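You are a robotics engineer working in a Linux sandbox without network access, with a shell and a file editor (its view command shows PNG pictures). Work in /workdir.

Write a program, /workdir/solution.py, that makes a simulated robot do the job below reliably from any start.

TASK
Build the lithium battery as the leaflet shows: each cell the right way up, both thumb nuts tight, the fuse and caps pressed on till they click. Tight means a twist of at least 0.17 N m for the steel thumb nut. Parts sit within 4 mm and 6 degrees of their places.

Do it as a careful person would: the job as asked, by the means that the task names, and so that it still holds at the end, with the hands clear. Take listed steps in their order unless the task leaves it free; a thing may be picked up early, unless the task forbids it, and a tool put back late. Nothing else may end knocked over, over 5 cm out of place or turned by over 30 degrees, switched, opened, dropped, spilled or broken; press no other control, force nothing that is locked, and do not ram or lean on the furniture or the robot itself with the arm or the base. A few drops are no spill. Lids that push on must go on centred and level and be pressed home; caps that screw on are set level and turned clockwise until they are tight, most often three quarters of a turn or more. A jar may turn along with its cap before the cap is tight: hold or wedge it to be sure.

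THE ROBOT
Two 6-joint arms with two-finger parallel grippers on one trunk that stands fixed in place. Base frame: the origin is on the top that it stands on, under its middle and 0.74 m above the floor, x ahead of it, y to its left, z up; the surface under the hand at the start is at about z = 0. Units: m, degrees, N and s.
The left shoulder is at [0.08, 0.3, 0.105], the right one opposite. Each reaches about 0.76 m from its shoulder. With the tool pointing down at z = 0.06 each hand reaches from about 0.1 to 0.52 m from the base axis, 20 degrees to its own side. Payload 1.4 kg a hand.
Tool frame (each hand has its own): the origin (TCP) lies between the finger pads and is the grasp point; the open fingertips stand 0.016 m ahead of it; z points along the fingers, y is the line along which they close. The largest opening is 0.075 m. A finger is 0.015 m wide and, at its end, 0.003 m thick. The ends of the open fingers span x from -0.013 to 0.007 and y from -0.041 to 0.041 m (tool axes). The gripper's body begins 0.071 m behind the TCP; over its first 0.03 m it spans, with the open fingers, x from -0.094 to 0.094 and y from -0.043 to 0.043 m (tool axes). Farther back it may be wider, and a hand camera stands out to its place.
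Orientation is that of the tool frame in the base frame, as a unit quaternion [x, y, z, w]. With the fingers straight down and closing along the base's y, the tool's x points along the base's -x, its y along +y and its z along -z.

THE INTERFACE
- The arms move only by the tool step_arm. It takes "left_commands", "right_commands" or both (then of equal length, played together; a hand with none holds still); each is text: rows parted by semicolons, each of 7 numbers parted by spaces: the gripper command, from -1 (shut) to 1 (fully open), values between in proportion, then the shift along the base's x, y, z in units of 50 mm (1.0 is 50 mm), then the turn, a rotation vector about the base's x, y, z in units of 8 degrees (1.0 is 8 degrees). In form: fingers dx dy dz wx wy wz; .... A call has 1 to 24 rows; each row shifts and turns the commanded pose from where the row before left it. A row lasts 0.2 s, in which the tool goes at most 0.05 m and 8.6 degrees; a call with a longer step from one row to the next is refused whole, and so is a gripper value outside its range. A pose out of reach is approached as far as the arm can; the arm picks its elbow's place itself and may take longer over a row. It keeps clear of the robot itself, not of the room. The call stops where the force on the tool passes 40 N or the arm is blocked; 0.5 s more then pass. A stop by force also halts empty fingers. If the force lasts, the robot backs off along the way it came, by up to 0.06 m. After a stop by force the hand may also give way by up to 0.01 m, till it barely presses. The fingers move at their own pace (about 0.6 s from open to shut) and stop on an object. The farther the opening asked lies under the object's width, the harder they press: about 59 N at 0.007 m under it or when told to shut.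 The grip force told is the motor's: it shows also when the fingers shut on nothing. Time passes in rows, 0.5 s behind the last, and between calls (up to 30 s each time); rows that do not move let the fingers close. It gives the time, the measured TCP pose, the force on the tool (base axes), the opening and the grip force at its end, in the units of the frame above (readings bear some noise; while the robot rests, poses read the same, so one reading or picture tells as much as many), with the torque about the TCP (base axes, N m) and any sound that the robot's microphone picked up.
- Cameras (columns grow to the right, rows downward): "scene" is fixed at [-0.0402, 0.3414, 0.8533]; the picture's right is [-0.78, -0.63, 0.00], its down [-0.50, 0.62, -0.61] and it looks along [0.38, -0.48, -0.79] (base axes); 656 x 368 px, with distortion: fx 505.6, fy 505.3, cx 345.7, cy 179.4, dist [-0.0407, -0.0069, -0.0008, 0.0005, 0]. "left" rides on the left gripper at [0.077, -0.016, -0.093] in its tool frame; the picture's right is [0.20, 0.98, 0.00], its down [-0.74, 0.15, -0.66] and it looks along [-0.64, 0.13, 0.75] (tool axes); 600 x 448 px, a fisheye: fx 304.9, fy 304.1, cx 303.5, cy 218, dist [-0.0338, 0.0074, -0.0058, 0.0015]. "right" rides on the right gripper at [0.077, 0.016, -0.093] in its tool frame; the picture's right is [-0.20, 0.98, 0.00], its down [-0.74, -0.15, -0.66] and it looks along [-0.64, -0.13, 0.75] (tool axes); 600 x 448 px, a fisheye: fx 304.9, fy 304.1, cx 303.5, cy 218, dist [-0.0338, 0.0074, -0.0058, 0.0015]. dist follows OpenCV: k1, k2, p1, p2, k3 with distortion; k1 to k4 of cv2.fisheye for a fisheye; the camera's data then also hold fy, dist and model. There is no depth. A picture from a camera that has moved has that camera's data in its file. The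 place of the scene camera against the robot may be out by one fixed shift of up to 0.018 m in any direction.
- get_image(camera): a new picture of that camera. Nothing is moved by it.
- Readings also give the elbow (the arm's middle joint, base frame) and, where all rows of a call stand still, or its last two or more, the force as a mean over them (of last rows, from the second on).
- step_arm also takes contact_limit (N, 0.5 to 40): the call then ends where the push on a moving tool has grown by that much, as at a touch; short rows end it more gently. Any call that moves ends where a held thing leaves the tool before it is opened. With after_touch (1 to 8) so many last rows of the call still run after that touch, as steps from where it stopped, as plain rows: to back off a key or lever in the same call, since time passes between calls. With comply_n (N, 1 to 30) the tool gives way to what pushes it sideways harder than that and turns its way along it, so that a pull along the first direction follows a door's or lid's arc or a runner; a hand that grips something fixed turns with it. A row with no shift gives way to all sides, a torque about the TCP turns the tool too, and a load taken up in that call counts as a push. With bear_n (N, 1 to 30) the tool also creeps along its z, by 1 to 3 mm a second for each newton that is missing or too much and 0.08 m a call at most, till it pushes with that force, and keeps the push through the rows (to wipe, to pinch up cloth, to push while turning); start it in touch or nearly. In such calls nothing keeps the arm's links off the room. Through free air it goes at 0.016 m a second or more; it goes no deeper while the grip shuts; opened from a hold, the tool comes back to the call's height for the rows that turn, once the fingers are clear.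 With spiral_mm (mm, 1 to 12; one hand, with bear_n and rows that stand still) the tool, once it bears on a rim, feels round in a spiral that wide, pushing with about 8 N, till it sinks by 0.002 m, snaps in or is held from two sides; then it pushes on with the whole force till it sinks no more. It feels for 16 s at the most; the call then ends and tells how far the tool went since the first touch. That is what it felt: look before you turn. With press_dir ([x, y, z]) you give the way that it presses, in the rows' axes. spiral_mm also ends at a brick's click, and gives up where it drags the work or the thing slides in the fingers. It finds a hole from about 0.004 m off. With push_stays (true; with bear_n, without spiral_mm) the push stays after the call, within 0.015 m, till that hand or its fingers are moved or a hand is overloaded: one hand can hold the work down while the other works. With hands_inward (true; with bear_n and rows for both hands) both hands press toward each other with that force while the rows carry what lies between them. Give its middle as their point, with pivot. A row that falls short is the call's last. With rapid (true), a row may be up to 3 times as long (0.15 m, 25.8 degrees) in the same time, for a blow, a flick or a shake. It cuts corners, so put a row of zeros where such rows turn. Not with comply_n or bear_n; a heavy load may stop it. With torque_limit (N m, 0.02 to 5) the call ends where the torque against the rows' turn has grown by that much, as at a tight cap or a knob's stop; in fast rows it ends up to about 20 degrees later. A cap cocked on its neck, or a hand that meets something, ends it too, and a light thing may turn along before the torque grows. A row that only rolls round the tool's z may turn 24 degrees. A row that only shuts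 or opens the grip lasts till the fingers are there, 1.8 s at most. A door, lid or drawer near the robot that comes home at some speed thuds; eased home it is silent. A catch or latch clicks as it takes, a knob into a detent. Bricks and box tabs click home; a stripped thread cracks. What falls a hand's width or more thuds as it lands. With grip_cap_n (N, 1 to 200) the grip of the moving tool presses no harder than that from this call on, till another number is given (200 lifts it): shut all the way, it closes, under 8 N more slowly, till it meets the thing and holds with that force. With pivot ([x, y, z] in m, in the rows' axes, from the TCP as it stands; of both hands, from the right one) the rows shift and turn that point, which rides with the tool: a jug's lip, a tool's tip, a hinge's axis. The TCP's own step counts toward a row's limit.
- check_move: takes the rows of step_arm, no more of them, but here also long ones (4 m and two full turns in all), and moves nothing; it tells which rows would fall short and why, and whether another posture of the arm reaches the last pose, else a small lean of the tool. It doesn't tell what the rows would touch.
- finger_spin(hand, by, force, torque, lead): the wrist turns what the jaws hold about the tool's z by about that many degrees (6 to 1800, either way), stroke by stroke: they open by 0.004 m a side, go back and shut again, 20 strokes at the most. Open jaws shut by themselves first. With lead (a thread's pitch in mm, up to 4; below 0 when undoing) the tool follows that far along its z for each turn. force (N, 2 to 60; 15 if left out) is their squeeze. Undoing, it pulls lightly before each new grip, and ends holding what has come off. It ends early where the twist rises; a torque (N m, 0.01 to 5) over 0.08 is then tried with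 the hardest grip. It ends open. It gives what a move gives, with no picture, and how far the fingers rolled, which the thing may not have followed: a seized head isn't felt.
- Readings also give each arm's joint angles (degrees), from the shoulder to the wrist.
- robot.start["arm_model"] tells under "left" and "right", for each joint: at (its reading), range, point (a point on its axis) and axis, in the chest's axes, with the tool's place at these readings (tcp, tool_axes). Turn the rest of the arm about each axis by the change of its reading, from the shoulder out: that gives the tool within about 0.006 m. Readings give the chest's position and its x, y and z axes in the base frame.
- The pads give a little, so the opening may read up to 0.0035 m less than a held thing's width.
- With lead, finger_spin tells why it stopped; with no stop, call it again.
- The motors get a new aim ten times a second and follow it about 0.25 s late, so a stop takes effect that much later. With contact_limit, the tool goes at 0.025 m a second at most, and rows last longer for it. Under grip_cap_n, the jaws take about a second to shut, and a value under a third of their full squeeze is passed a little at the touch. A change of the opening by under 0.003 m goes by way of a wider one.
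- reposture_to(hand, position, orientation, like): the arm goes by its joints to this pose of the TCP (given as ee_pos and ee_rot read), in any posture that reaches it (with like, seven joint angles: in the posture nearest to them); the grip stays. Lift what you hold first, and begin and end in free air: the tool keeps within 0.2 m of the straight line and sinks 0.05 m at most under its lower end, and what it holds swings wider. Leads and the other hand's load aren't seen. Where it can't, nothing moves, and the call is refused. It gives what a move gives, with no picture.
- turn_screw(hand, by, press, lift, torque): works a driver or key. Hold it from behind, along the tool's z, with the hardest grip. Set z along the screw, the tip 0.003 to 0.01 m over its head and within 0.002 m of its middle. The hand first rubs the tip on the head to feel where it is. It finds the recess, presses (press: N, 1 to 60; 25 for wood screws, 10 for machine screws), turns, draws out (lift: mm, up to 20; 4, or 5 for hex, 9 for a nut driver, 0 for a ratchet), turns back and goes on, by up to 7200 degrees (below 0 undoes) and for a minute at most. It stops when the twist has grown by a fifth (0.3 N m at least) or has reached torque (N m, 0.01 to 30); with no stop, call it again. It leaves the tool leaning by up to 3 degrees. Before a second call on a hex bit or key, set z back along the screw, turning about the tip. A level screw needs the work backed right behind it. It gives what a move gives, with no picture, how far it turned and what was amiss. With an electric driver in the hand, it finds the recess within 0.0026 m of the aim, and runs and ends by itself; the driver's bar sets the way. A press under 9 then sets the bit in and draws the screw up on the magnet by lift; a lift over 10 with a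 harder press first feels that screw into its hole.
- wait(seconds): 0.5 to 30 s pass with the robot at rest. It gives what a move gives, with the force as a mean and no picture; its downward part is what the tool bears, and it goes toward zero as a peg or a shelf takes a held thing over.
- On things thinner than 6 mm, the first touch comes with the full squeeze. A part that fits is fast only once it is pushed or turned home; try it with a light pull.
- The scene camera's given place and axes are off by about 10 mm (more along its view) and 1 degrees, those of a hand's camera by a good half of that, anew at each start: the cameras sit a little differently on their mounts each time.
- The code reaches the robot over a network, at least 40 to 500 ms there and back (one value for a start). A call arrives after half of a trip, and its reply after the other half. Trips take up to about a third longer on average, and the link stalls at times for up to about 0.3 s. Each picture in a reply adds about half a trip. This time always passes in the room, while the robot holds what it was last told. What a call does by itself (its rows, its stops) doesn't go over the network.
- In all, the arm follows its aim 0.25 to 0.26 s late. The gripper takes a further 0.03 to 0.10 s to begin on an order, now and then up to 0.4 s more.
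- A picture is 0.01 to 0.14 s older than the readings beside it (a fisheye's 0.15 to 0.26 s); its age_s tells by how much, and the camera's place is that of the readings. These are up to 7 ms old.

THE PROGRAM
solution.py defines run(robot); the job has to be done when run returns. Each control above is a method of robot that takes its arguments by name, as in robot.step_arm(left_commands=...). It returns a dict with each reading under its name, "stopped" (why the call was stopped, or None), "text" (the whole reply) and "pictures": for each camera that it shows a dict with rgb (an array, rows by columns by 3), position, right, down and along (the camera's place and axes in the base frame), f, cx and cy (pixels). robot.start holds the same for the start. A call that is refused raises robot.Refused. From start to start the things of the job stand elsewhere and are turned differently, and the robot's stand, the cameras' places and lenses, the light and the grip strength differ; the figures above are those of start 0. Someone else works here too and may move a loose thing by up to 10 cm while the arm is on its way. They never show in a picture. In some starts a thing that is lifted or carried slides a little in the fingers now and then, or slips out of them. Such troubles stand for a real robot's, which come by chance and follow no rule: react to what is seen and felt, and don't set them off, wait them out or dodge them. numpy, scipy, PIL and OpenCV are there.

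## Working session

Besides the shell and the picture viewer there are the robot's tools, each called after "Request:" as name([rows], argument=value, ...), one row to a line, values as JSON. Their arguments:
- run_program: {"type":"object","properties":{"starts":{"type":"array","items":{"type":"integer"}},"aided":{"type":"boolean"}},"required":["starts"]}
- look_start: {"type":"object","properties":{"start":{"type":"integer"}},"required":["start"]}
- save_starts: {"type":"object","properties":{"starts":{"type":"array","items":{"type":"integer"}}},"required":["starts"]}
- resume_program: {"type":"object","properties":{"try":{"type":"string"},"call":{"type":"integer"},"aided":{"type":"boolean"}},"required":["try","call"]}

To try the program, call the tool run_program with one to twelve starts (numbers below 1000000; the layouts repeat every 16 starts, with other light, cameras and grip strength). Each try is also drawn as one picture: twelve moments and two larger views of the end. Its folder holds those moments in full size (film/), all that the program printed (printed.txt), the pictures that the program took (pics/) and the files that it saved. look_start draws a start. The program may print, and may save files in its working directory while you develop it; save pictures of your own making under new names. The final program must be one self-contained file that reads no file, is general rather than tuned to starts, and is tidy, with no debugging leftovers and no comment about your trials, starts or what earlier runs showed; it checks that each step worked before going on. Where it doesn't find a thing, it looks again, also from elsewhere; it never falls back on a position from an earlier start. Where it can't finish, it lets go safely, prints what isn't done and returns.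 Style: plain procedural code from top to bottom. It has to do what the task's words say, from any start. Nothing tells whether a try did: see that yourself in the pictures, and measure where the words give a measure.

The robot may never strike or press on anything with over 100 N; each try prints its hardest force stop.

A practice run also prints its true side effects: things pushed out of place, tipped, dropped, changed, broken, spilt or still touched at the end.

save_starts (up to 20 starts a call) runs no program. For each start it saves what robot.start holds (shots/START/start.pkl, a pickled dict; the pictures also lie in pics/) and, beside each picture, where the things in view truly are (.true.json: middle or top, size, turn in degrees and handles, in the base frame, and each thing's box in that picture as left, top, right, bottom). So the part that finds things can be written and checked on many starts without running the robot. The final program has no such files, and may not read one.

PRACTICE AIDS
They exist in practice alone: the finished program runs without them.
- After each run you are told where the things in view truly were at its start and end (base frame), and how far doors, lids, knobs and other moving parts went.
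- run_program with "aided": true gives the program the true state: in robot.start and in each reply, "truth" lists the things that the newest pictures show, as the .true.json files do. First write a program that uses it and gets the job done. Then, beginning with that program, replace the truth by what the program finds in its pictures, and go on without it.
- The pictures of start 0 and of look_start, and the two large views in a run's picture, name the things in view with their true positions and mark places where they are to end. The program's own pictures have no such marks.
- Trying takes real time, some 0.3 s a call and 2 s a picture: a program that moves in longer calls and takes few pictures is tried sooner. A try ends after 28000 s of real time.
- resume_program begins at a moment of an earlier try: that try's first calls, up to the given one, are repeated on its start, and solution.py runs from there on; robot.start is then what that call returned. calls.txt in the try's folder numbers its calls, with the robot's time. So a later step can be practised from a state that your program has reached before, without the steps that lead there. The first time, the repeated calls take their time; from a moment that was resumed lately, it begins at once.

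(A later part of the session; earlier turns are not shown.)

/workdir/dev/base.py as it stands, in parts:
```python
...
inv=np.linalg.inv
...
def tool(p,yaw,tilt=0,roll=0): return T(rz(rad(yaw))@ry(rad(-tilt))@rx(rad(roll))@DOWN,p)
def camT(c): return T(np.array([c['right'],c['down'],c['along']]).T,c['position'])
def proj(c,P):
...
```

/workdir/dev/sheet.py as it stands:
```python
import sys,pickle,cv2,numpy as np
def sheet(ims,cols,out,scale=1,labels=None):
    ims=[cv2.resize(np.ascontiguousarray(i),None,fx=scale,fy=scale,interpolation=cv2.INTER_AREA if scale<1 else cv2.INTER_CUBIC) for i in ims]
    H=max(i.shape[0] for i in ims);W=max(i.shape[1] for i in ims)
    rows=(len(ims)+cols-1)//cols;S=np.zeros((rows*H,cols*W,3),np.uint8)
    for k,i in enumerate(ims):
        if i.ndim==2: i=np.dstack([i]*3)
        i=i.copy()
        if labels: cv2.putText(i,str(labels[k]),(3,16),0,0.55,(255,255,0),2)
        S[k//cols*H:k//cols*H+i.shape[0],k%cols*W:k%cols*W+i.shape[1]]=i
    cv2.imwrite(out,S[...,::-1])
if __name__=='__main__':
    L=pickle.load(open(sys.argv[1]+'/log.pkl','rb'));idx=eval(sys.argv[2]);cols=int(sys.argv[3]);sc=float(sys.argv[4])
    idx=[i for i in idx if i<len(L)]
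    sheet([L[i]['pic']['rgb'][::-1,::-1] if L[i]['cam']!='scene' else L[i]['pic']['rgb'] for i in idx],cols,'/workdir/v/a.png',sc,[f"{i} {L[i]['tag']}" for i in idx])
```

View /workdir/v/a.png

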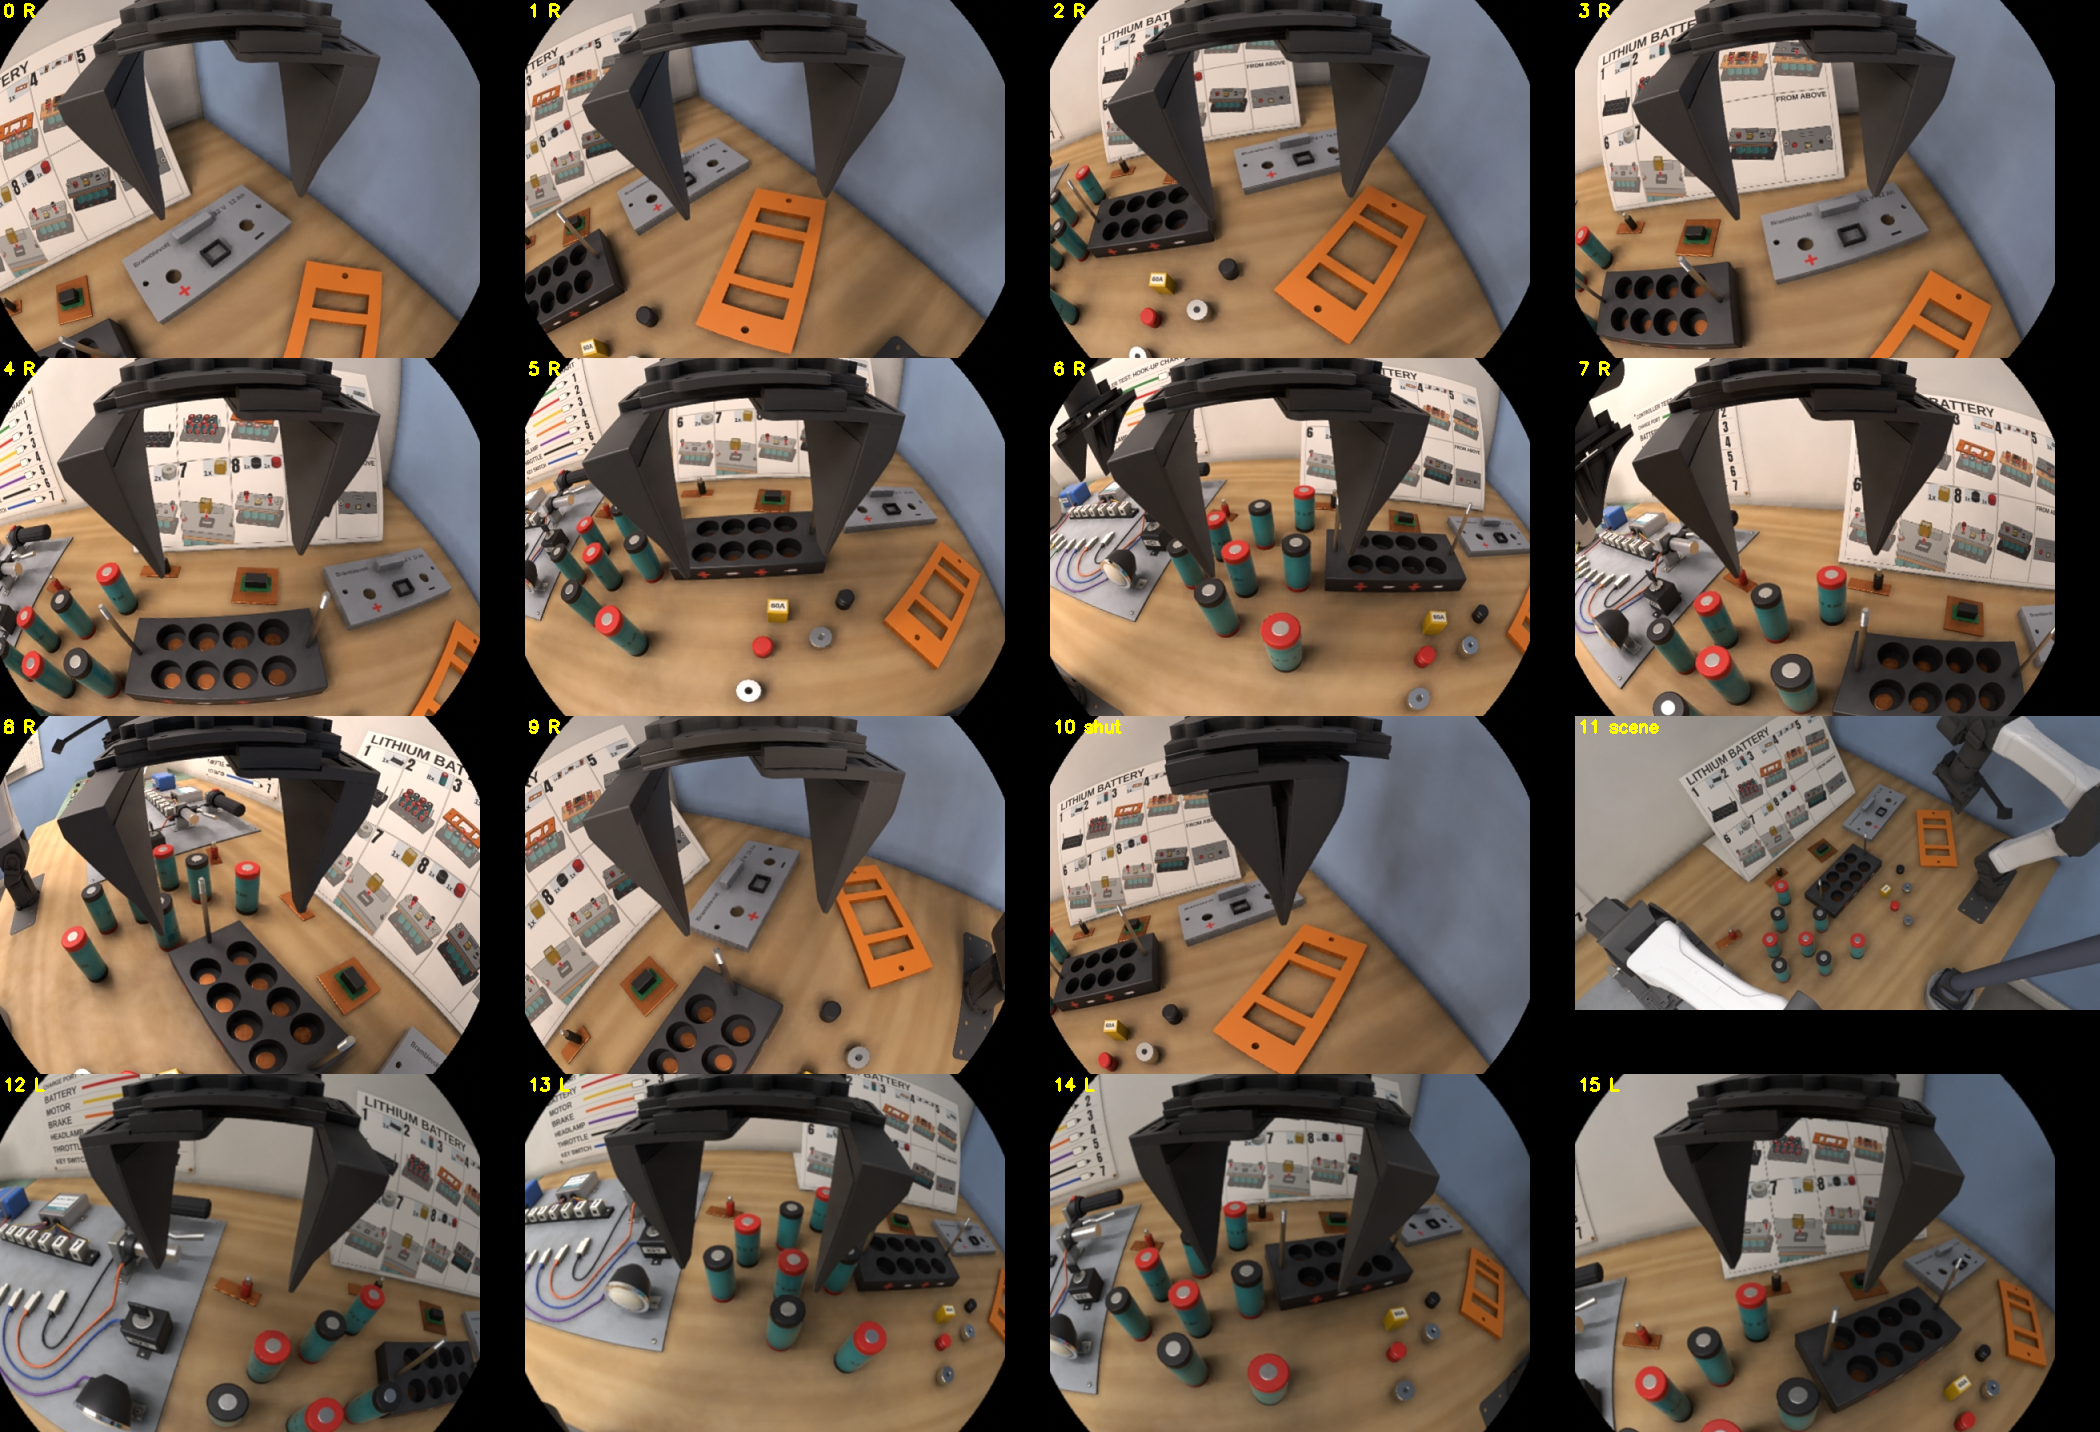

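```bash
cd /workdir && cat > dev/t1.py <<'E'
import pickle,glob,sys
sys.path.insert(0,'dev')
from sheet import sheet
ims=[];lab=[]
for d in sorted(glob.glob('runs/00[78]_start*'),key=lambda s:int(s.split('start')[1])%16):
    L=pickle.load(open(d+'/log.pkl','rb'));n=int(d.split('start')[1])
    ims.append(L[5]['pic']['rgb'][::-1,::-1][130:]);lab.append(f'{n} L{n%16}')
sheet(ims,4,'v/a.png',0.8,lab)
E
python3 dev/t1.py; python3 -c "
import json,glob
f=sorted(glob.glob('/workdir/shots/4/pics/*scene*true.json'))[0]
t=json.load(open(f))
t=t if isinstance(t,list) else t.get('things',t)
for x in t: print({k:v for k,v in x.items() if k not in ('box',)})
" | cut -c1-260
```

```text
{'name': 'black cell holder', 'centre': [0.36, -0.051, 0.057], 'size': [0.196, 0.096, 0.113], 'yaw': -103.0, 'tilt': 0, 'foot_top_z': [0.0, 0.113]}
{'name': 'lithium cell', 'centre': [0.244, 0.105, 0.035], 'size': [0.032, 0.032, 0.07], 'yaw': -90.0, 'tilt': 0, 'foot_top_z': [0.0, 0.07]}
{'name': 'lithium cell', 'centre': [0.341, 0.147, 0.035], 'size': [0.032, 0.032, 0.07], 'yaw': -92.0, 'tilt': 0, 'foot_top_z': [0.0, 0.07]}
{'name': 'lithium cell', 'centre': [0.224, 0.175, 0.035], 'size': [0.032, 0.032, 0.07], 'yaw': -92.0, 'tilt': 180, 'foot_top_z': [0.0, 0.07]}
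{'name': 'lithium cell', 'centre': [0.396, 0.167, 0.035], 'size': [0.032, 0.032, 0.07], 'yaw': -106.0, 'tilt': 180, 'foot_top_z': [0.0, 0.07]}
{'name': 'lithium cell', 'centre': [0.344, 0.237, 0.035], 'size': [0.032, 0.032, 0.07], 'yaw': -69.0, 'tilt': 0, 'foot_top_z': [0.0, 0.07]}
{'name': 'lithium cell', 'centre': [0.408, 0.11, 0.035], 'size': [0.032, 0.032, 0.07], 'yaw': -93.0, 'tilt': 0, 'foot_top_z': [0.0, 0.07]}
{'name': 'lithium cell', 'centre': [0.287, 0.211, 0.035], 'size': [0.032, 0.032, 0.07], 'yaw': -73.0, 'tilt': 180, 'foot_top_z': [0.0, 0.07]}
{'name': 'lithium cell', 'centre': [0.312, 0.094, 0.035], 'size': [0.032, 0.032, 0.07], 'yaw': -86.0, 'tilt': 180, 'foot_top_z': [0.0, 0.07]}
{'name': 'orange cell frame', 'centre': [0.234, -0.278, 0.005], 'size': [0.196, 0.096, 0.009], 'yaw': 23.0, 'tilt': 0, 'foot_top_z': [0.0, 0.009]}
{'name': 'wide copper link', 'centre': [0.482, 0.141, 0.009], 'size': [0.058, 0.062, 0.017], 'yaw': -2.0, 'tilt': 0, 'foot_top_z': [0.0, 0.017]}
{'name': 'red terminal link', 'centre': [0.521, 0.219, 0.019], 'size': [0.022, 0.062, 0.038], 'yaw': -121.0, 'tilt': 0, 'foot_top_z': [0.0, 0.038]}
{'name': 'black terminal link', 'centre': [0.489, -0.166, 0.019], 'size': [0.022, 0.062, 0.038], 'yaw': 91.0, 'tilt': 0, 'foot_top_z': [0.0, 0.038]}
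{'name': 'grey battery cover', 'centre': [0.462, -0.307, 0.016], 'size': [0.196, 0.096, 0.031], 'yaw': -102.0, 'tilt': 0, 'foot_top_z': [0.0, 0.031]}
{'name': 'steel thumb nut', 'centre': [0.19, -0.048, 0.009], 'size': [0.023, 0.024, 0.017], 'yaw': -63.0, 'tilt': 0, 'foot_top_z': [0.0, 0.017]}
{'name': 'steel thumb nut', 'centre': [0.256, 0.045, 0.009], 'size': [0.023, 0.024, 0.017], 'yaw': -75.0, 'tilt': 0, 'foot_top_z': [0.0, 0.017]}
```

View /workdir/v/a.png

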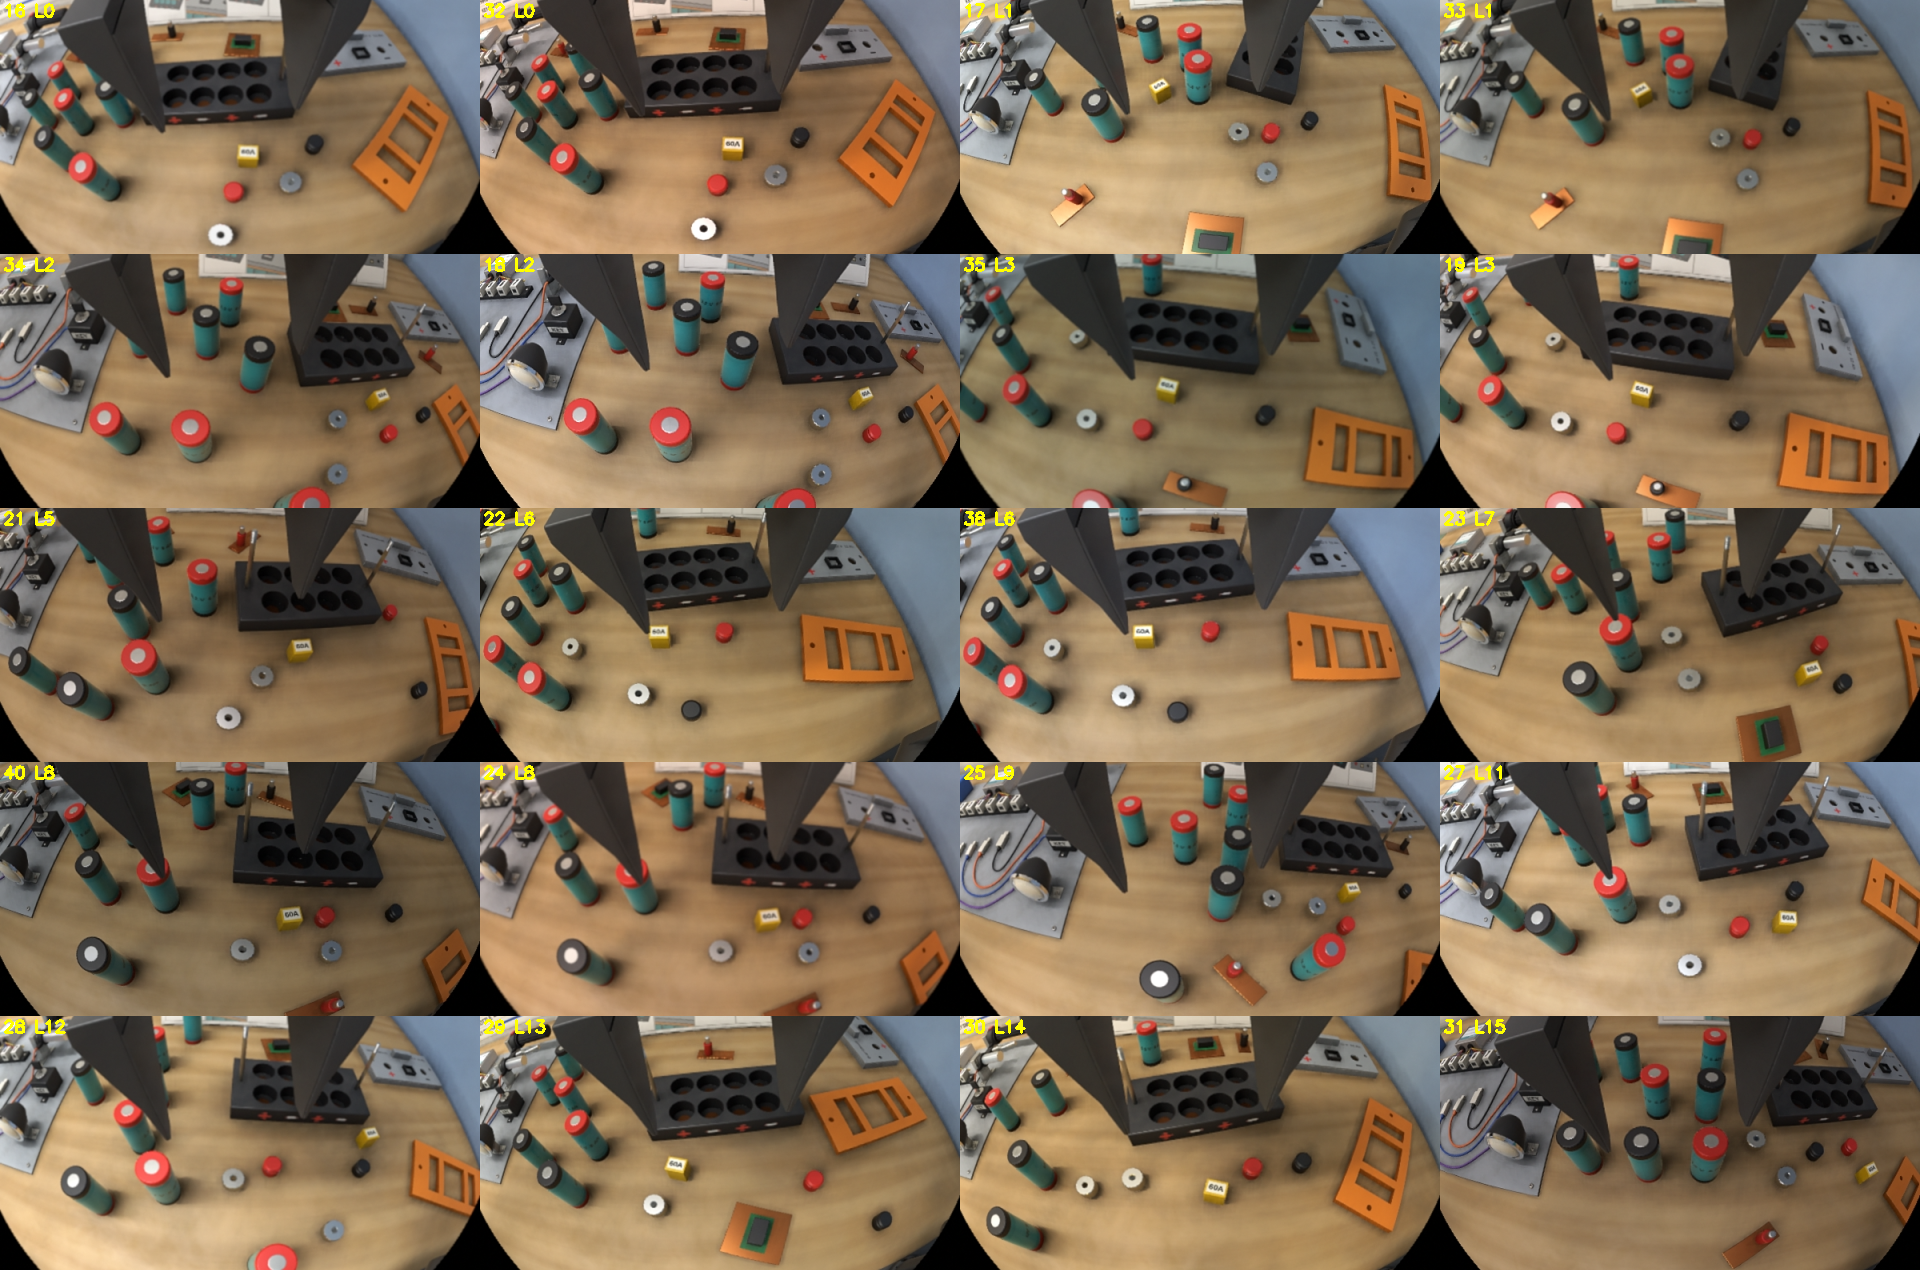

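```bash
mkdir -p /workdir/src && cd /workdir && cat > src/1_geometry.py <<'E'
"""Builds the lithium battery of the leaflet.

Every part is found by fitting its shape to the edges in a hand camera's picture. The same fit
tells how a part sits in the fingers and where its seat is, so that each part is steered in by
sight and then checked. Lengths are in mm and angles in radians; a pose is a 4 x 4 matrix.
"""
import itertools

import cv2
import numpy as np
from numpy.linalg import inv, norm
from scipy.optimize import least_squares
from scipy.spatial import ConvexHull
from scipy.spatial.transform import Rotation

DEG = np.pi / 180


# ---------------------------------------------------------------- poses

def twist(values):
    """The pose with the shift values[:3] and the rotation vector values[3:]."""
    pose = np.eye(4)
    pose[:3, :3] = cv2.Rodrigues(np.array(values[3:], float))[0]
    pose[:3, 3] = values[:3]
    return pose


def untwist(pose):
    return np.concatenate([pose[:3, 3], Rotation.from_matrix(pose[:3, :3]).as_rotvec()])


def at(x=0.0, y=0.0, z=0.0, yaw=0.0):
    return twist([x, y, z, 0, 0, yaw])


def turn(x=0.0, y=0.0, z=0.0):
    return twist([0, 0, 0, x, y, z])


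def carry(pose, points):
    return np.asarray(points, float) @ pose[:3, :3].T + pose[:3, 3]


def yaw_of(pose):
    return np.arctan2(pose[1, 0], pose[0, 0])


def apart(first, second):
    """The level distance between two poses."""
    return norm(first[:2, 3] - second[:2, 3])


# ---------------------------------------------------------------- arms

SIDE = {'left': 1, 'right': -1}
UPPER_ARM, FOREARM, WRIST, HAND, CRANK, FOREARM_BEND = 264.0, 252.2, 74.0, 166.3, 44.0, 13.76 * DEG
LOWEST = np.array([-148, -88, 20, -88, -88, -118]) * DEG
HIGHEST = np.array([148, 118, 175, 88, 88, 118]) * DEG
DOWN = turn(y=np.pi)
OPEN = 75.0
GIVEN_MOUNT = {'right': twist([77.5, 16.1, -93.5, -29.51 * DEG, -36.21 * DEG, 96.79 * DEG])}
GIVEN_MOUNT['left'] = np.diag([1, -1, 1, 1]) @ GIVEN_MOUNT['right'] @ np.diag([-1, 1, 1, 1])

# For each arm: its calibration, its last command and reading, and what it holds.
ARMS = {}


def foot(arm):
    return np.array([60.0, 300.0 * SIDE[arm], 105.0])


def forward(arm, joints):
    """The tool's pose at six joint angles."""
    pose = at(*foot(arm), joints[0]) @ twist([20, 0, 0, 0, joints[1], 0])
    pose = pose @ twist([0, 0, UPPER_ARM, 0, joints[2] - FOREARM_BEND, 0])
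    pose = pose @ twist([0, 0, FOREARM, 0, joints[3] + FOREARM_BEND, 0])
    return pose @ twist([0, 0, WRIST, joints[4], 0, 0]) @ turn(z=joints[5]) @ at(CRANK, 0, HAND)


def inverse(arm, pose):
    """The joint angles for a tool pose; out of reach, those of the stretched arm."""
    wrist = carry(pose, [-CRANK, 0, -HAND]) - foot(arm)
    swing = np.arctan2(wrist[1], wrist[0])
    axes = turn(z=-swing)[:3, :3] @ pose[:3, :3]
    pitch = np.arctan2(axes[0, 2], axes[2, 2]) % (2 * np.pi)
    out = np.hypot(wrist[0], wrist[1]) - 20 - WRIST * np.sin(pitch)
    up = wrist[2] - WRIST * np.cos(pitch)
    elbow = np.arccos(np.clip((out ** 2 + up ** 2 - UPPER_ARM ** 2 - FOREARM ** 2) / (2 * UPPER_ARM * FOREARM), -1, 1))
    shoulder = np.arctan2(out, up) - np.arctan2(FOREARM * np.sin(elbow), UPPER_ARM + FOREARM * np.cos(elbow))
    elbow += FOREARM_BEND
    return np.array([swing, shoulder, elbow, pitch - shoulder - elbow,
                     -np.arcsin(np.clip(axes[1, 2], -1, 1)), np.arctan2(axes[1, 0], axes[1, 1])])


def joint_errors(errors, joints):
    """True minus read joint angles: a fixed offset each, and the sag under the arm's weight."""
    wrist = 0.14 * np.sin(joints[1:4].sum())
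    elbow = wrist + 0.48 * np.sin(joints[1] + joints[2] - FOREARM_BEND)
    shoulder = elbow + 0.79 * np.sin(joints[1])
    return errors[:6] + [0, errors[6] * shoulder, errors[7] * elbow, 0, 0, 0]


def tool_at(arm, joints):
    """Where the tool truly is when the joints read so."""
    return forward(arm, joints + joint_errors(ARMS[arm]['errors'], joints))


def joints_for(arm, pose):
    """What the joints read when the tool truly has this pose."""
    joints = inverse(arm, pose)
    return joints - joint_errors(ARMS[arm]['errors'], joints)


def leeway(joints):
    return min((joints - LOWEST).min(), (HIGHEST - joints).min())

E
cat > src/2_shapes.py <<'E'

# ---------------------------------------------------------------- shapes
# A part is a list of upright prisms (round?, x, y, width, depth, bottom, top, colour); a prism
# without colour is a hole. X runs from the battery's plus end to its minus end and Y from its
# marked side to its back.

def block(x, y, width, depth, bottom, top, colour=None):
    return False, x, y, width, depth, bottom, top, colour


def disc(x, y, radius, bottom, top, colour=None):
    return True, x, y, 2 * radius, 2 * radius, bottom, top, colour


def cell(upper, lower):
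    return [disc(0, 0, 16, 61, 69.5, upper), disc(0, 0, 16, 9, 61, 'teal'), disc(0, 0, 16, 0.5, 9, lower),
            disc(0, 0, 7, 69.5, 70, 'grey')]


def terminal(colour):
    return [block(0, 0, 22, 62, 0, 2, 'copper'), disc(0, -12, 7, 2, 25, colour), disc(0, -12, 4, 25, 38, 'grey')]


COLUMNS, ROWS, RODS = (-54, -18, 18, 54), (-22, 22), (-86, 86)
SHAPES = {
    'holder': [block(0, 0, 194.1, 94.7, 0, 26, 'black')] + [disc(x, 0, 3, 26, 113, 'grey') for x in RODS]
              + [disc(x, y, 16.55, 6, 26) for x in COLUMNS for y in ROWS],
    'plus cell': cell('red', 'black'),
    'minus cell': cell('black', 'red'),
    'frame': [block(0, 0, 195.3, 95.5, 0, 9, 'orange'), block(0, 0, 60, 64, 0, 9), block(-54, 0, 24, 64, 0, 9),
              block(54, 0, 24, 64, 0, 9)] + [disc(x, 0, 4, 0, 9) for x in RODS],
    'red link': terminal('red'),
    'black link': terminal('black'),
    'wide link': [block(0, 0, 58, 62, 0, 2, 'copper'), block(0, 0, 40, 26, 2, 4, 'green'),
                  block(0, 0, 27, 15, 4, 17, 'black')],
    'cover': [block(0, 0, 195.5, 95.5, 0, 15, 'grey'), block(0, 24, 52, 12, 15, 31, 'grey'),
              block(0, -20, 28, 23, 15, 23, 'black'), block(0, -20, 23, 18, 15, 23)]
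             + [disc(x, -12, 9.5, 0, 15) for x in (-54, 54)] + [disc(x, 0, 4, 0, 15) for x in RODS],
    'nut': [disc(0, 0, 11.8, 5, 17, 'grey'), disc(0, 0, 3.6, 0, 17)],
    'fuse': [block(0, 0, 22, 17, 0, 26, 'yellow')],
    'red cap': [disc(0, 0, 10, 0, 17, 'red')],
    'black cap': [disc(0, 0, 10, 0, 17, 'black')],
}
# A finger's sections along the tool's z: (z, least x, greatest x, thickness).
FINGER = ((16, -6.5, 7.3, 2.6), (-13, -26.6, 8.5, 6.8), (-48, -50.5, 9.5, 20.3), (-71, -66, 10, 26))
PALM = (block(-42, 0, 104, 128, -105, -60), block(45, 0, 98, 86, -120, -71), block(-44, 0, 90, 90, -230, -105))


def line(start, end, step=3.5):
    """Samples along an edge: rows of a point and the edge's direction."""
    start, span = np.array(start, float), np.subtract(end, start)
    count = max(2, round(norm(span) / step))
    shares = 0.03 + 0.94 * (np.arange(count) + 0.5) / count
    return np.hstack([start + shares[:, None] * span, np.tile(span / norm(span), (count, 1))])


def corners(prism, z):
    is_round, x, y, width, depth = prism[:5]
    if is_round:
        angles = np.arange(16) * np.pi / 8
        return np.c_[x + width / 2 * np.cos(angles), y + width / 2 * np.sin(angles), np.full(16, z)]
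    return np.array([[x + i * width / 2, y + j * depth / 2, z] for i, j in ((-1, -1), (1, -1), (1, 1), (-1, 1))])


def outline(prism, z):
    is_round, x, y, width, depth = prism[:5]
    if is_round:
        angles = np.linspace(0, 2 * np.pi, int(12 + width / 2), endpoint=False)
        cos, sin = np.cos(angles), np.sin(angles)
        return np.c_[x + width / 2 * cos, y + width / 2 * sin, z + 0 * cos, -sin, cos, 0 * cos]
    points = corners(prism, z)
    return np.vstack([line(points[i - 1], points[i], 1.8 + width / 80) for i in range(4)])


def level_edges(shape):
    return np.vstack([outline(prism, z) for prism in shape for z in prism[5 + (not prism[7]):7]
                      if not (prism[7] == 'grey' and prism[3] <= 8)])


def upright_edges(shape, eye):
    """The corners of the blocks and the contours of the discs, as seen from the eye."""
    edges = []
    for prism in shape:
        is_round, x, y, width, _, bottom, top, colour = prism
        if not colour or top - bottom < 5:
            continue
        feet = corners(prism, 0)
        if is_round:
            aside = np.arccos(min(1.0, width / 2 / np.hypot(eye[0] - x, eye[1] - y)))
            angles = np.arctan2(eye[1] - y, eye[0] - x) + np.array([-aside, aside])
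            feet = np.c_[x + width / 2 * np.cos(angles), y + width / 2 * np.sin(angles), [0, 0]]
        edges += [line(point + [0, 0, bottom + 1], point + [0, 0, top - 1]) for point in feet]
    return np.vstack(edges)


def finger_edges():
    edges = []
    for side, (near, far) in itertools.product((-1, 1), zip(FINGER[:2], FINGER[1:3])):
        edges.append(line(*[(high, side * (OPEN / 2 + thick), z) for z, _, high, thick in (near, far)], 2.5))
        edges.append(line(*[(low, side * OPEN / 2, z) for z, low, _, _ in (near, far)], 2.5))
        if near is FINGER[0]:
            edges.append(line((near[1], side * OPEN / 2, near[0]), (near[2], side * OPEN / 2, near[0]), 1.5))
    return np.vstack(edges)


def faces(points):
    """The planes (normal, offset) that bound the points' convex hull."""
    return np.unique(ConvexHull(points).equations.round(5), axis=0)


def prism_faces(prism):
    return faces(np.vstack([corners(prism, prism[5]), corners(prism, prism[6])]))


def finger_faces(side, near, far):
    return faces([(x, side * y, z) for z, low, high, thick in (near, far) for x in (low, high) for y in (0, thick)])


EDGES = {kind: level_edges(shape) for kind, shape in SHAPES.items()}
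SOLIDS = {kind: [prism_faces(prism) for prism in shape if prism[7]] for kind, shape in SHAPES.items()}
FINGER_SOLIDS = [(side, finger_faces(side, near, far)) for side in (-1, 1) for near, far in zip(FINGER, FINGER[1:])]
PALM_SOLIDS = [prism_faces(prism) for prism in PALM]
FINGER_EDGES = finger_edges()


def solids_of(kind, pose):
    back = inv(pose)
    return [planes @ back for planes in SOLIDS[kind]]


def hand_solids(tool, opening):
    back = inv(tool)
    fingers = [planes @ at(y=-side * opening / 2) for side, planes in FINGER_SOLIDS]
    return [planes @ back for planes in fingers + PALM_SOLIDS]


def entry(planes, eye, points, grown=0.0):
    """The share of the way from the eye to each point at which a solid is met; inf for a miss."""
    height = planes[:, :3] @ eye + planes[:, 3] - grown
    slope = (points - eye) @ planes[:, :3].T
    share = -height / np.where(np.abs(slope) < 1e-9, 1e-9, slope)
    enters = np.where(slope < -1e-9, share, 0).max(axis=1)
    leaves = np.where(slope < -1e-9, np.inf, share).min(axis=1)
    return np.where(enters < leaves, enters, np.inf)


def hidden(solids, eye, points, grown):
    return np.any([entry(planes, eye, points, grown) < 1 for planes in solids] + [np.zeros(len(points))], axis=0)

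E
cat > src/3_vision.py <<'E'

# ---------------------------------------------------------------- pictures

def project(view, points):
    """The pixels at which points of the base frame are seen."""
    local = carry(inv(view['tool'] @ view['mount']), points)
    radius = np.hypot(local[..., 0], local[..., 1]) + 1e-9
    angle = np.arctan2(radius, local[..., 2])
    bent = angle * np.polyval([*view['dist'][::-1], 1], np.minimum(angle, 1.3) ** 2)
    return local[..., :2] * (bent / radius)[..., None] * view['focal'] + view['centre']


def eye_of(view):
    return (view['tool'] @ view['mount'])[:3, 3]


def in_picture(view, pixels):
    size = view['light'].shape[1::-1]
    return np.all((pixels > 4) & (pixels < np.subtract(size, 5)), axis=-1) & (norm(pixels - view['centre'], axis=-1) < 298)


def sample(image, pixels, mode=cv2.INTER_LINEAR):
    return cv2.remap(image, np.atleast_2d(pixels[..., 0]).astype(np.float32),
                     np.atleast_2d(pixels[..., 1]).astype(np.float32), mode, borderMode=cv2.BORDER_REPLICATE)


def make_view(arm, picture, opening):
    given = np.eye(4)
    given[:3] = np.array([picture['right'], picture['down'], picture['along'], np.multiply(picture['position'], 1000)]).T
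    joints = inverse(arm, given @ inv(GIVEN_MOUNT[arm]))
    light = cv2.GaussianBlur((picture['rgb'].astype(np.float32) / 255 + 0.01) ** 2.2, (0, 0), 0.6)
    return {'arm': arm, 'joints': joints, 'tool': tool_at(arm, joints), 'mount': ARMS[arm]['mount'],
            'opening': opening, 'light': light, 'dist': picture['dist'],
            'focal': np.array([picture['f'], picture['fy']]), 'centre': np.array([picture['cx'], picture['cy']])}


# ---------------------------------------------------------------- fitting shapes to edges

def nearest_edges(view, pixels, normals, reach):
    """How far along its normal the likeliest edge lies from each pixel, and how clear it is (0 to 1)."""
    steps = np.arange(-reach - 1, reach + 1.01, 0.25)
    across = pixels[:, None] + steps[:, None] * normals[:, None]
    along = normals[:, None, ::-1] * [-1, 1]
    profile = sum(sample(view['light'], across + k * along, cv2.INTER_CUBIC) for k in (-1, 0, 1)) / 3
    slope = norm(profile[:, 4:] - profile[:, :-4], axis=2)
    contrast = slope * 0.4 / np.sqrt(np.maximum(profile[:, 2:-2].mean(axis=2), 0) + 0.01)
    peaks = (slope[:, 1:-1] >= slope[:, :-2]) & (slope[:, 1:-1] > slope[:, 2:])
    merit = peaks * np.minimum(contrast, 0.05 + 0.2 * contrast)[:, 1:-1] * np.exp(-(steps[3:-3] / reach) ** 2)
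    rows, best = np.arange(len(pixels)), merit.argmax(axis=1) + 1
    before, peak, after = (slope[rows, best + k] for k in (-1, 0, 1))
    offsets = steps[best + 2] + 0.25 * np.clip(0.5 * (before - after) / (before - 2 * peak + after - 1e-9), -1, 1)
    return offsets, np.clip(contrast[rows, best] / 0.03 - 0.25, 0, 1) * (merit.max(axis=1) > 0)


def visible_edges(view, kind, pose, others):
    if kind == 'fingers':
        return FINGER_EDGES
    eye = eye_of(view)
    local_eye = carry(inv(pose), eye)
    edges = np.vstack([EDGES[kind], upright_edges(SHAPES[kind], local_eye)])
    edges = edges[~hidden(SOLIDS[kind], local_eye, edges[:, :3], -0.4)]
    points = carry(pose, edges[:, :3])
    blocked = hidden(hand_solids(view['tool'], view['opening']), eye, points, 1.0) | hidden(others, eye, points, 0.8)
    return edges[in_picture(view, project(view, points)) & ~blocked]


def fit(view, kind, pose, spread, others=(), reaches=(7, 4, 2.5, 1.5)):
    """Moves a shape onto the picture's edges, by about the spread (along and about its own axes) at most.

    Returns the pose, the share of its visible edges that the picture shows, and their number.
    """
    change, stiffness = np.zeros(6), 1 / np.square(spread)
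    for reach in reaches:
        now = pose @ twist(change)
        edges = visible_edges(view, kind, now, others)
        if len(edges) < 10:
            return pose, 0.0, 0
        pixels = project(view, carry(now, edges[:, :3]))
        tangents = project(view, carry(now, edges[:, :3] + 0.1 * edges[:, 3:])) - pixels
        normals = tangents[:, ::-1] * [1, -1] / (norm(tangents, axis=1)[:, None] + 1e-9)
        offsets, clear = nearest_edges(view, pixels, normals, reach)
        nudged = np.array([carry(pose @ twist(change + 1e-4 * unit), edges[:, :3]) for unit in np.eye(6)])
        slopes = ((project(view, nudged) - pixels) * normals).sum(axis=2) / 1e-4
        step = np.zeros(6)
        for width in np.array([1.0, 0.5, 0.3, 0.2, 0.2]) * reach:
            weighted = slopes * clear / (1 + ((offsets - step @ slopes) / width) ** 2) ** 2 / 0.5 ** 2
            step = np.linalg.solve(weighted @ slopes.T + np.diag(stiffness), weighted @ offsets - stiffness * change)
        change += step
    support = np.mean(np.sqrt(clear) * np.exp(-((offsets - step @ slopes) / 0.8) ** 2))
    return pose @ twist(change), support, len(edges)

E
cat > dev/lib.py <<'E'
import glob,pickle,sys,os,time
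sys.path.insert(0,'/workdir/dev')
exec(compile(''.join(open(f).read() for f in sorted(glob.glob('/workdir/src/[0-9]*.py'))),'/workdir/v/all.py','exec'))
open('/workdir/v/all.py','w').write(''.join(open(f).read() for f in sorted(glob.glob('/workdir/src/[0-9]*.py'))))
from sheet import sheet
np.set_printoptions(suppress=True,linewidth=200,precision=2)
SETS=sorted(glob.glob('/workdir/runs/00[78]_start*'),key=lambda s:int(s.split('start')[1])%16)
def reset():
    for a in SIDE: ARMS[a]=dict(errors=np.zeros(8),mount=GIVEN_MOUNT[a].copy())
def rgb(view): return (255*np.clip(view['light'],0,1)**(0.75/2.2)).astype(np.uint8)
def draw(view,items,s=2,crop=None,others=()):
    im=cv2.resize(rgb(view),None,fx=s,fy=s,interpolation=cv2.INTER_CUBIC);U=[]
    for it in items:
        kind,pose=it[:2]
        E=visible_edges(view,kind,pose,others)
        if not len(E): continue
        u=project(view,carry(pose,E[:,:3]));U.append(u)
        for p in (u+0.5)*s-0.5: cv2.circle(im,tuple((p*16).round().astype(int)),14,it[2] if len(it)>2 else (0,255,0),-1,cv2.LINE_AA,4)
    if crop is not None and U:
        u=np.vstack(U);a=np.maximum(u.min(0)-crop,0).astype(int)*s;b=(u.max(0)+crop).astype(int)*s;im=im[a[1]:b[1],a[0]:b[0]]
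    return im[::-1,::-1]
def show(M):
    v=untwist(M);return np.r_[v[:3],v[3:]/DEG]
E
cat > dev/t2.py <<'E'
exec(open('/workdir/dev/lib.py').read())
ims=[]
SP=[5,5,5,0.4*DEG,0.4*DEG,0.4*DEG]
for d in SETS[::2]:
    L=pickle.load(open(d+'/log.pkl','rb'));reset();res=[]
    for k in (0,3,5,8,12,14):
        e=L[k];v=make_view(e['cam'],e['pic'],75);t=time.time()
        cam=v['tool']@v['mount']
        c=[fit(v,'fingers',cam@at(x,y)@inv(v['mount']),SP,reaches=(7,4,2.5,1.5)) for x in(-8,-4,0,4,8) for y in(-8,-4,0,4,8)]
        b=max(c,key=lambda c:c[1]);print(d[-7:],e['cam'],show(inv(v['tool'])@b[0]),round(b[1],2),round(time.time()-t,2)) if d in SETS[:8] else 0
        if k==5: ims.append(draw(v,[('fingers',b[0])],2,15))
sheet(ims[:6],3,'/workdir/v/a.png',0.8)
E
python3 dev/t2.py
```

```text
start16 right [ 1.63  4.68  6.73 -0.18  0.27 -0.3 ] 0.77 0.12
start16 right [ 1.57  4.68  6.92 -0.09  0.3  -0.16] 0.77 0.12
start16 right [ 1.77  4.82  6.79  0.42 -0.21 -0.13] 0.66 0.12
start16 right [ 1.58  4.71  6.95 -0.12  0.29 -0.16] 0.75 0.12
start16 left [-3.51  6.56 -2.18 -0.2   0.03  0.39] 0.74 0.12
start16 left [-3.39  6.56 -2.2  -0.1   0.11  0.58] 0.67 0.12
start17 right [-7.56  0.73  2.5   0.24  0.16 -0.58] 0.81 0.12
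start17 right [-7.67  0.75  2.72  0.31  0.14 -0.41] 0.81 0.12
start17 right [-7.7   0.74  2.59  0.28  0.03 -0.52] 0.74 0.12
start17 right [-7.55  0.74  2.5   0.3   0.11 -0.56] 0.78 0.12
start17 left [  4.07  -2.34 -11.42   0.22   0.39   0.49] 0.74 0.12
start17 left [-0.5   1.3  -3.39 -0.56  0.16  0.51] 0.5 0.12
start34 right [-2.51  1.26  4.58  0.63  0.08 -0.23] 0.82 0.12
start34 right [-2.5   1.26  4.54  0.63  0.08 -0.21] 0.82 0.12
start34 right [-2.59  1.27  4.57  0.58 -0.01 -0.23] 0.74 0.12
start34 right [-2.5   1.27  4.57  0.62  0.13 -0.18] 0.74 0.12
start34 left [ 2.66  2.52  7.51 -0.33  0.32  0.36] 0.67 0.12
start34 left [ 2.69  2.48  7.59 -0.38  0.43  0.22] 0.68 0.12
start35 right [ 2.33 -2.33  0.27  0.44 -0.22 -0.25] 0.73 0.12
start35 right [ 2.3  -2.31  0.3   0.49 -0.21 -0.17] 0.76 0.12
start35 right [ 2.44 -2.35  0.01  0.45 -0.23 -0.31] 0.62 0.12
start35 right [ 2.35 -2.34  0.22  0.44 -0.23 -0.29] 0.8 0.12
start35 left [-0.52  4.6   3.37 -0.51  0.34  0.45] 0.71 0.12
start35 left [-0.53  4.58  3.38 -0.55  0.21  0.52] 0.66 0.12
```

View /workdir/v/a.png

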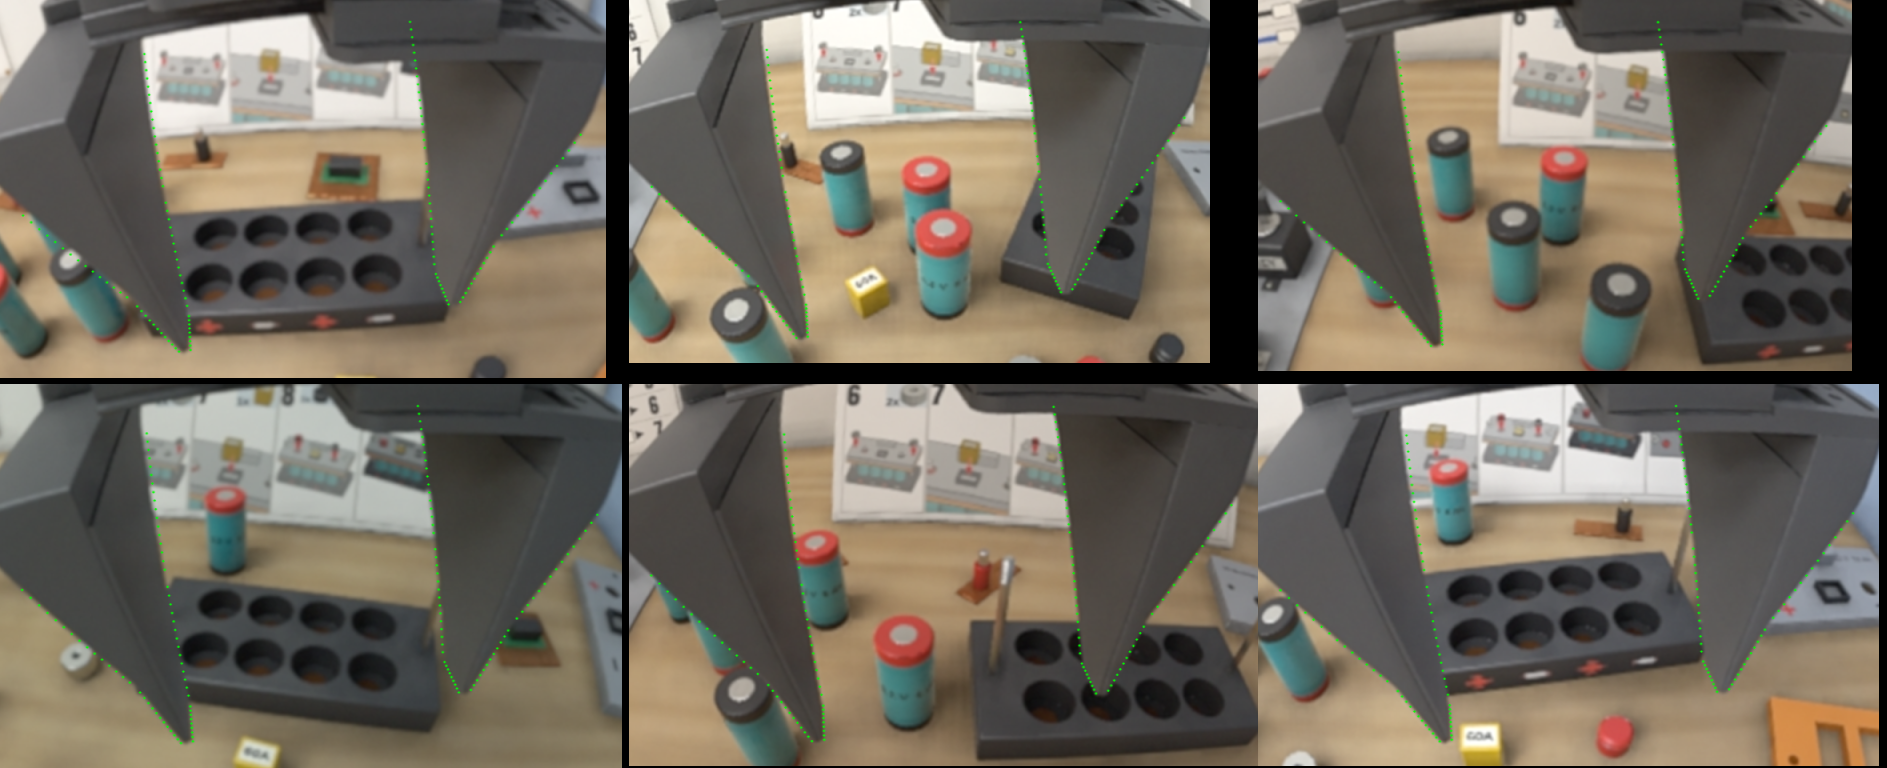

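```bash
cd /workdir && cat > dev/t3.py <<'E'
exec(open('/workdir/dev/lib.py').read())
ims=[]
g=np.stack(np.meshgrid(np.arange(120,520,6),np.arange(-400,250,6),[0]),-1).reshape(-1,3)
T=[]
for d in SETS:
    L=pickle.load(open(d+'/log.pkl','rb'));reset();out=[];H=np.zeros((300,300))
    for k,e in enumerate(L):
        if e['cam']=='scene': continue
        v=make_view(e['cam'],e['pic'],75)
        u=project(v,g);ok=in_picture(v,u)&~hidden(hand_solids(v['tool'],75),eye_of(v),g,6)
        c=np.log(sample(v['light'],u[ok])[0]);f=np.c_[c[:,0]-c[:,1],c[:,2]-c[:,1],c[:,1]]
        m=np.median(f[f[:,0]-f[:,1]>0.6],0);out.append(m)
        c=np.log(v['light'][:230,60:540]).reshape(-1,3);f=np.c_[c[:,0]-c[:,1],c[:,2]-c[:,1]]-m[:2]
        H+=np.histogram2d(-f[:,1],f[:,0],300,[[-3,3],[-3,3]])[0]
    out=np.array(out);print(d[-7:],out[:11].mean(0),out[:11].std(0),out[11:].mean(0),out[11:].std(0))
    im=cv2.applyColorMap(np.clip(np.log1p(H)*32,0,255).astype(np.uint8),cv2.COLORMAP_TURBO)[...,::-1].copy()
    im[::50,::3]=255;im[::3,::50]=255;ims.append(im)
sheet(ims[::2][:8],4,'/workdir/v/a.png',1.5)
E
python3 dev/t3.py
```

```text
Traceback (most recent call last):
  File "/workdir/dev/t3.py", line 11, in <module>
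    c=np.log(sample(v['light'],u[ok])[0]);f=np.c_[c[:,0]-c[:,1],c[:,2]-c[:,1],c[:,1]]
             ~~~~~~^^^^^^^^^^^^^^^^^^
  File "/workdir/v/all.py", line 289, in sample
    return cv2.remap(image, np.atleast_2d(pixels[..., 0]).astype(np.float32),
           ~~~~~~~~~^^^^^^^^^^^^^^^^^^^^^^^^^^^^^^^^^^^^^^^^^^^^^^^^^^^^^^^^^
cv2.error: OpenCV(4.12.0) /io/opencv/modules/imgproc/src/imgwarp.cpp:1703: error: (-215:Assertion failed) !_map1.empty() in function 'remap'
```

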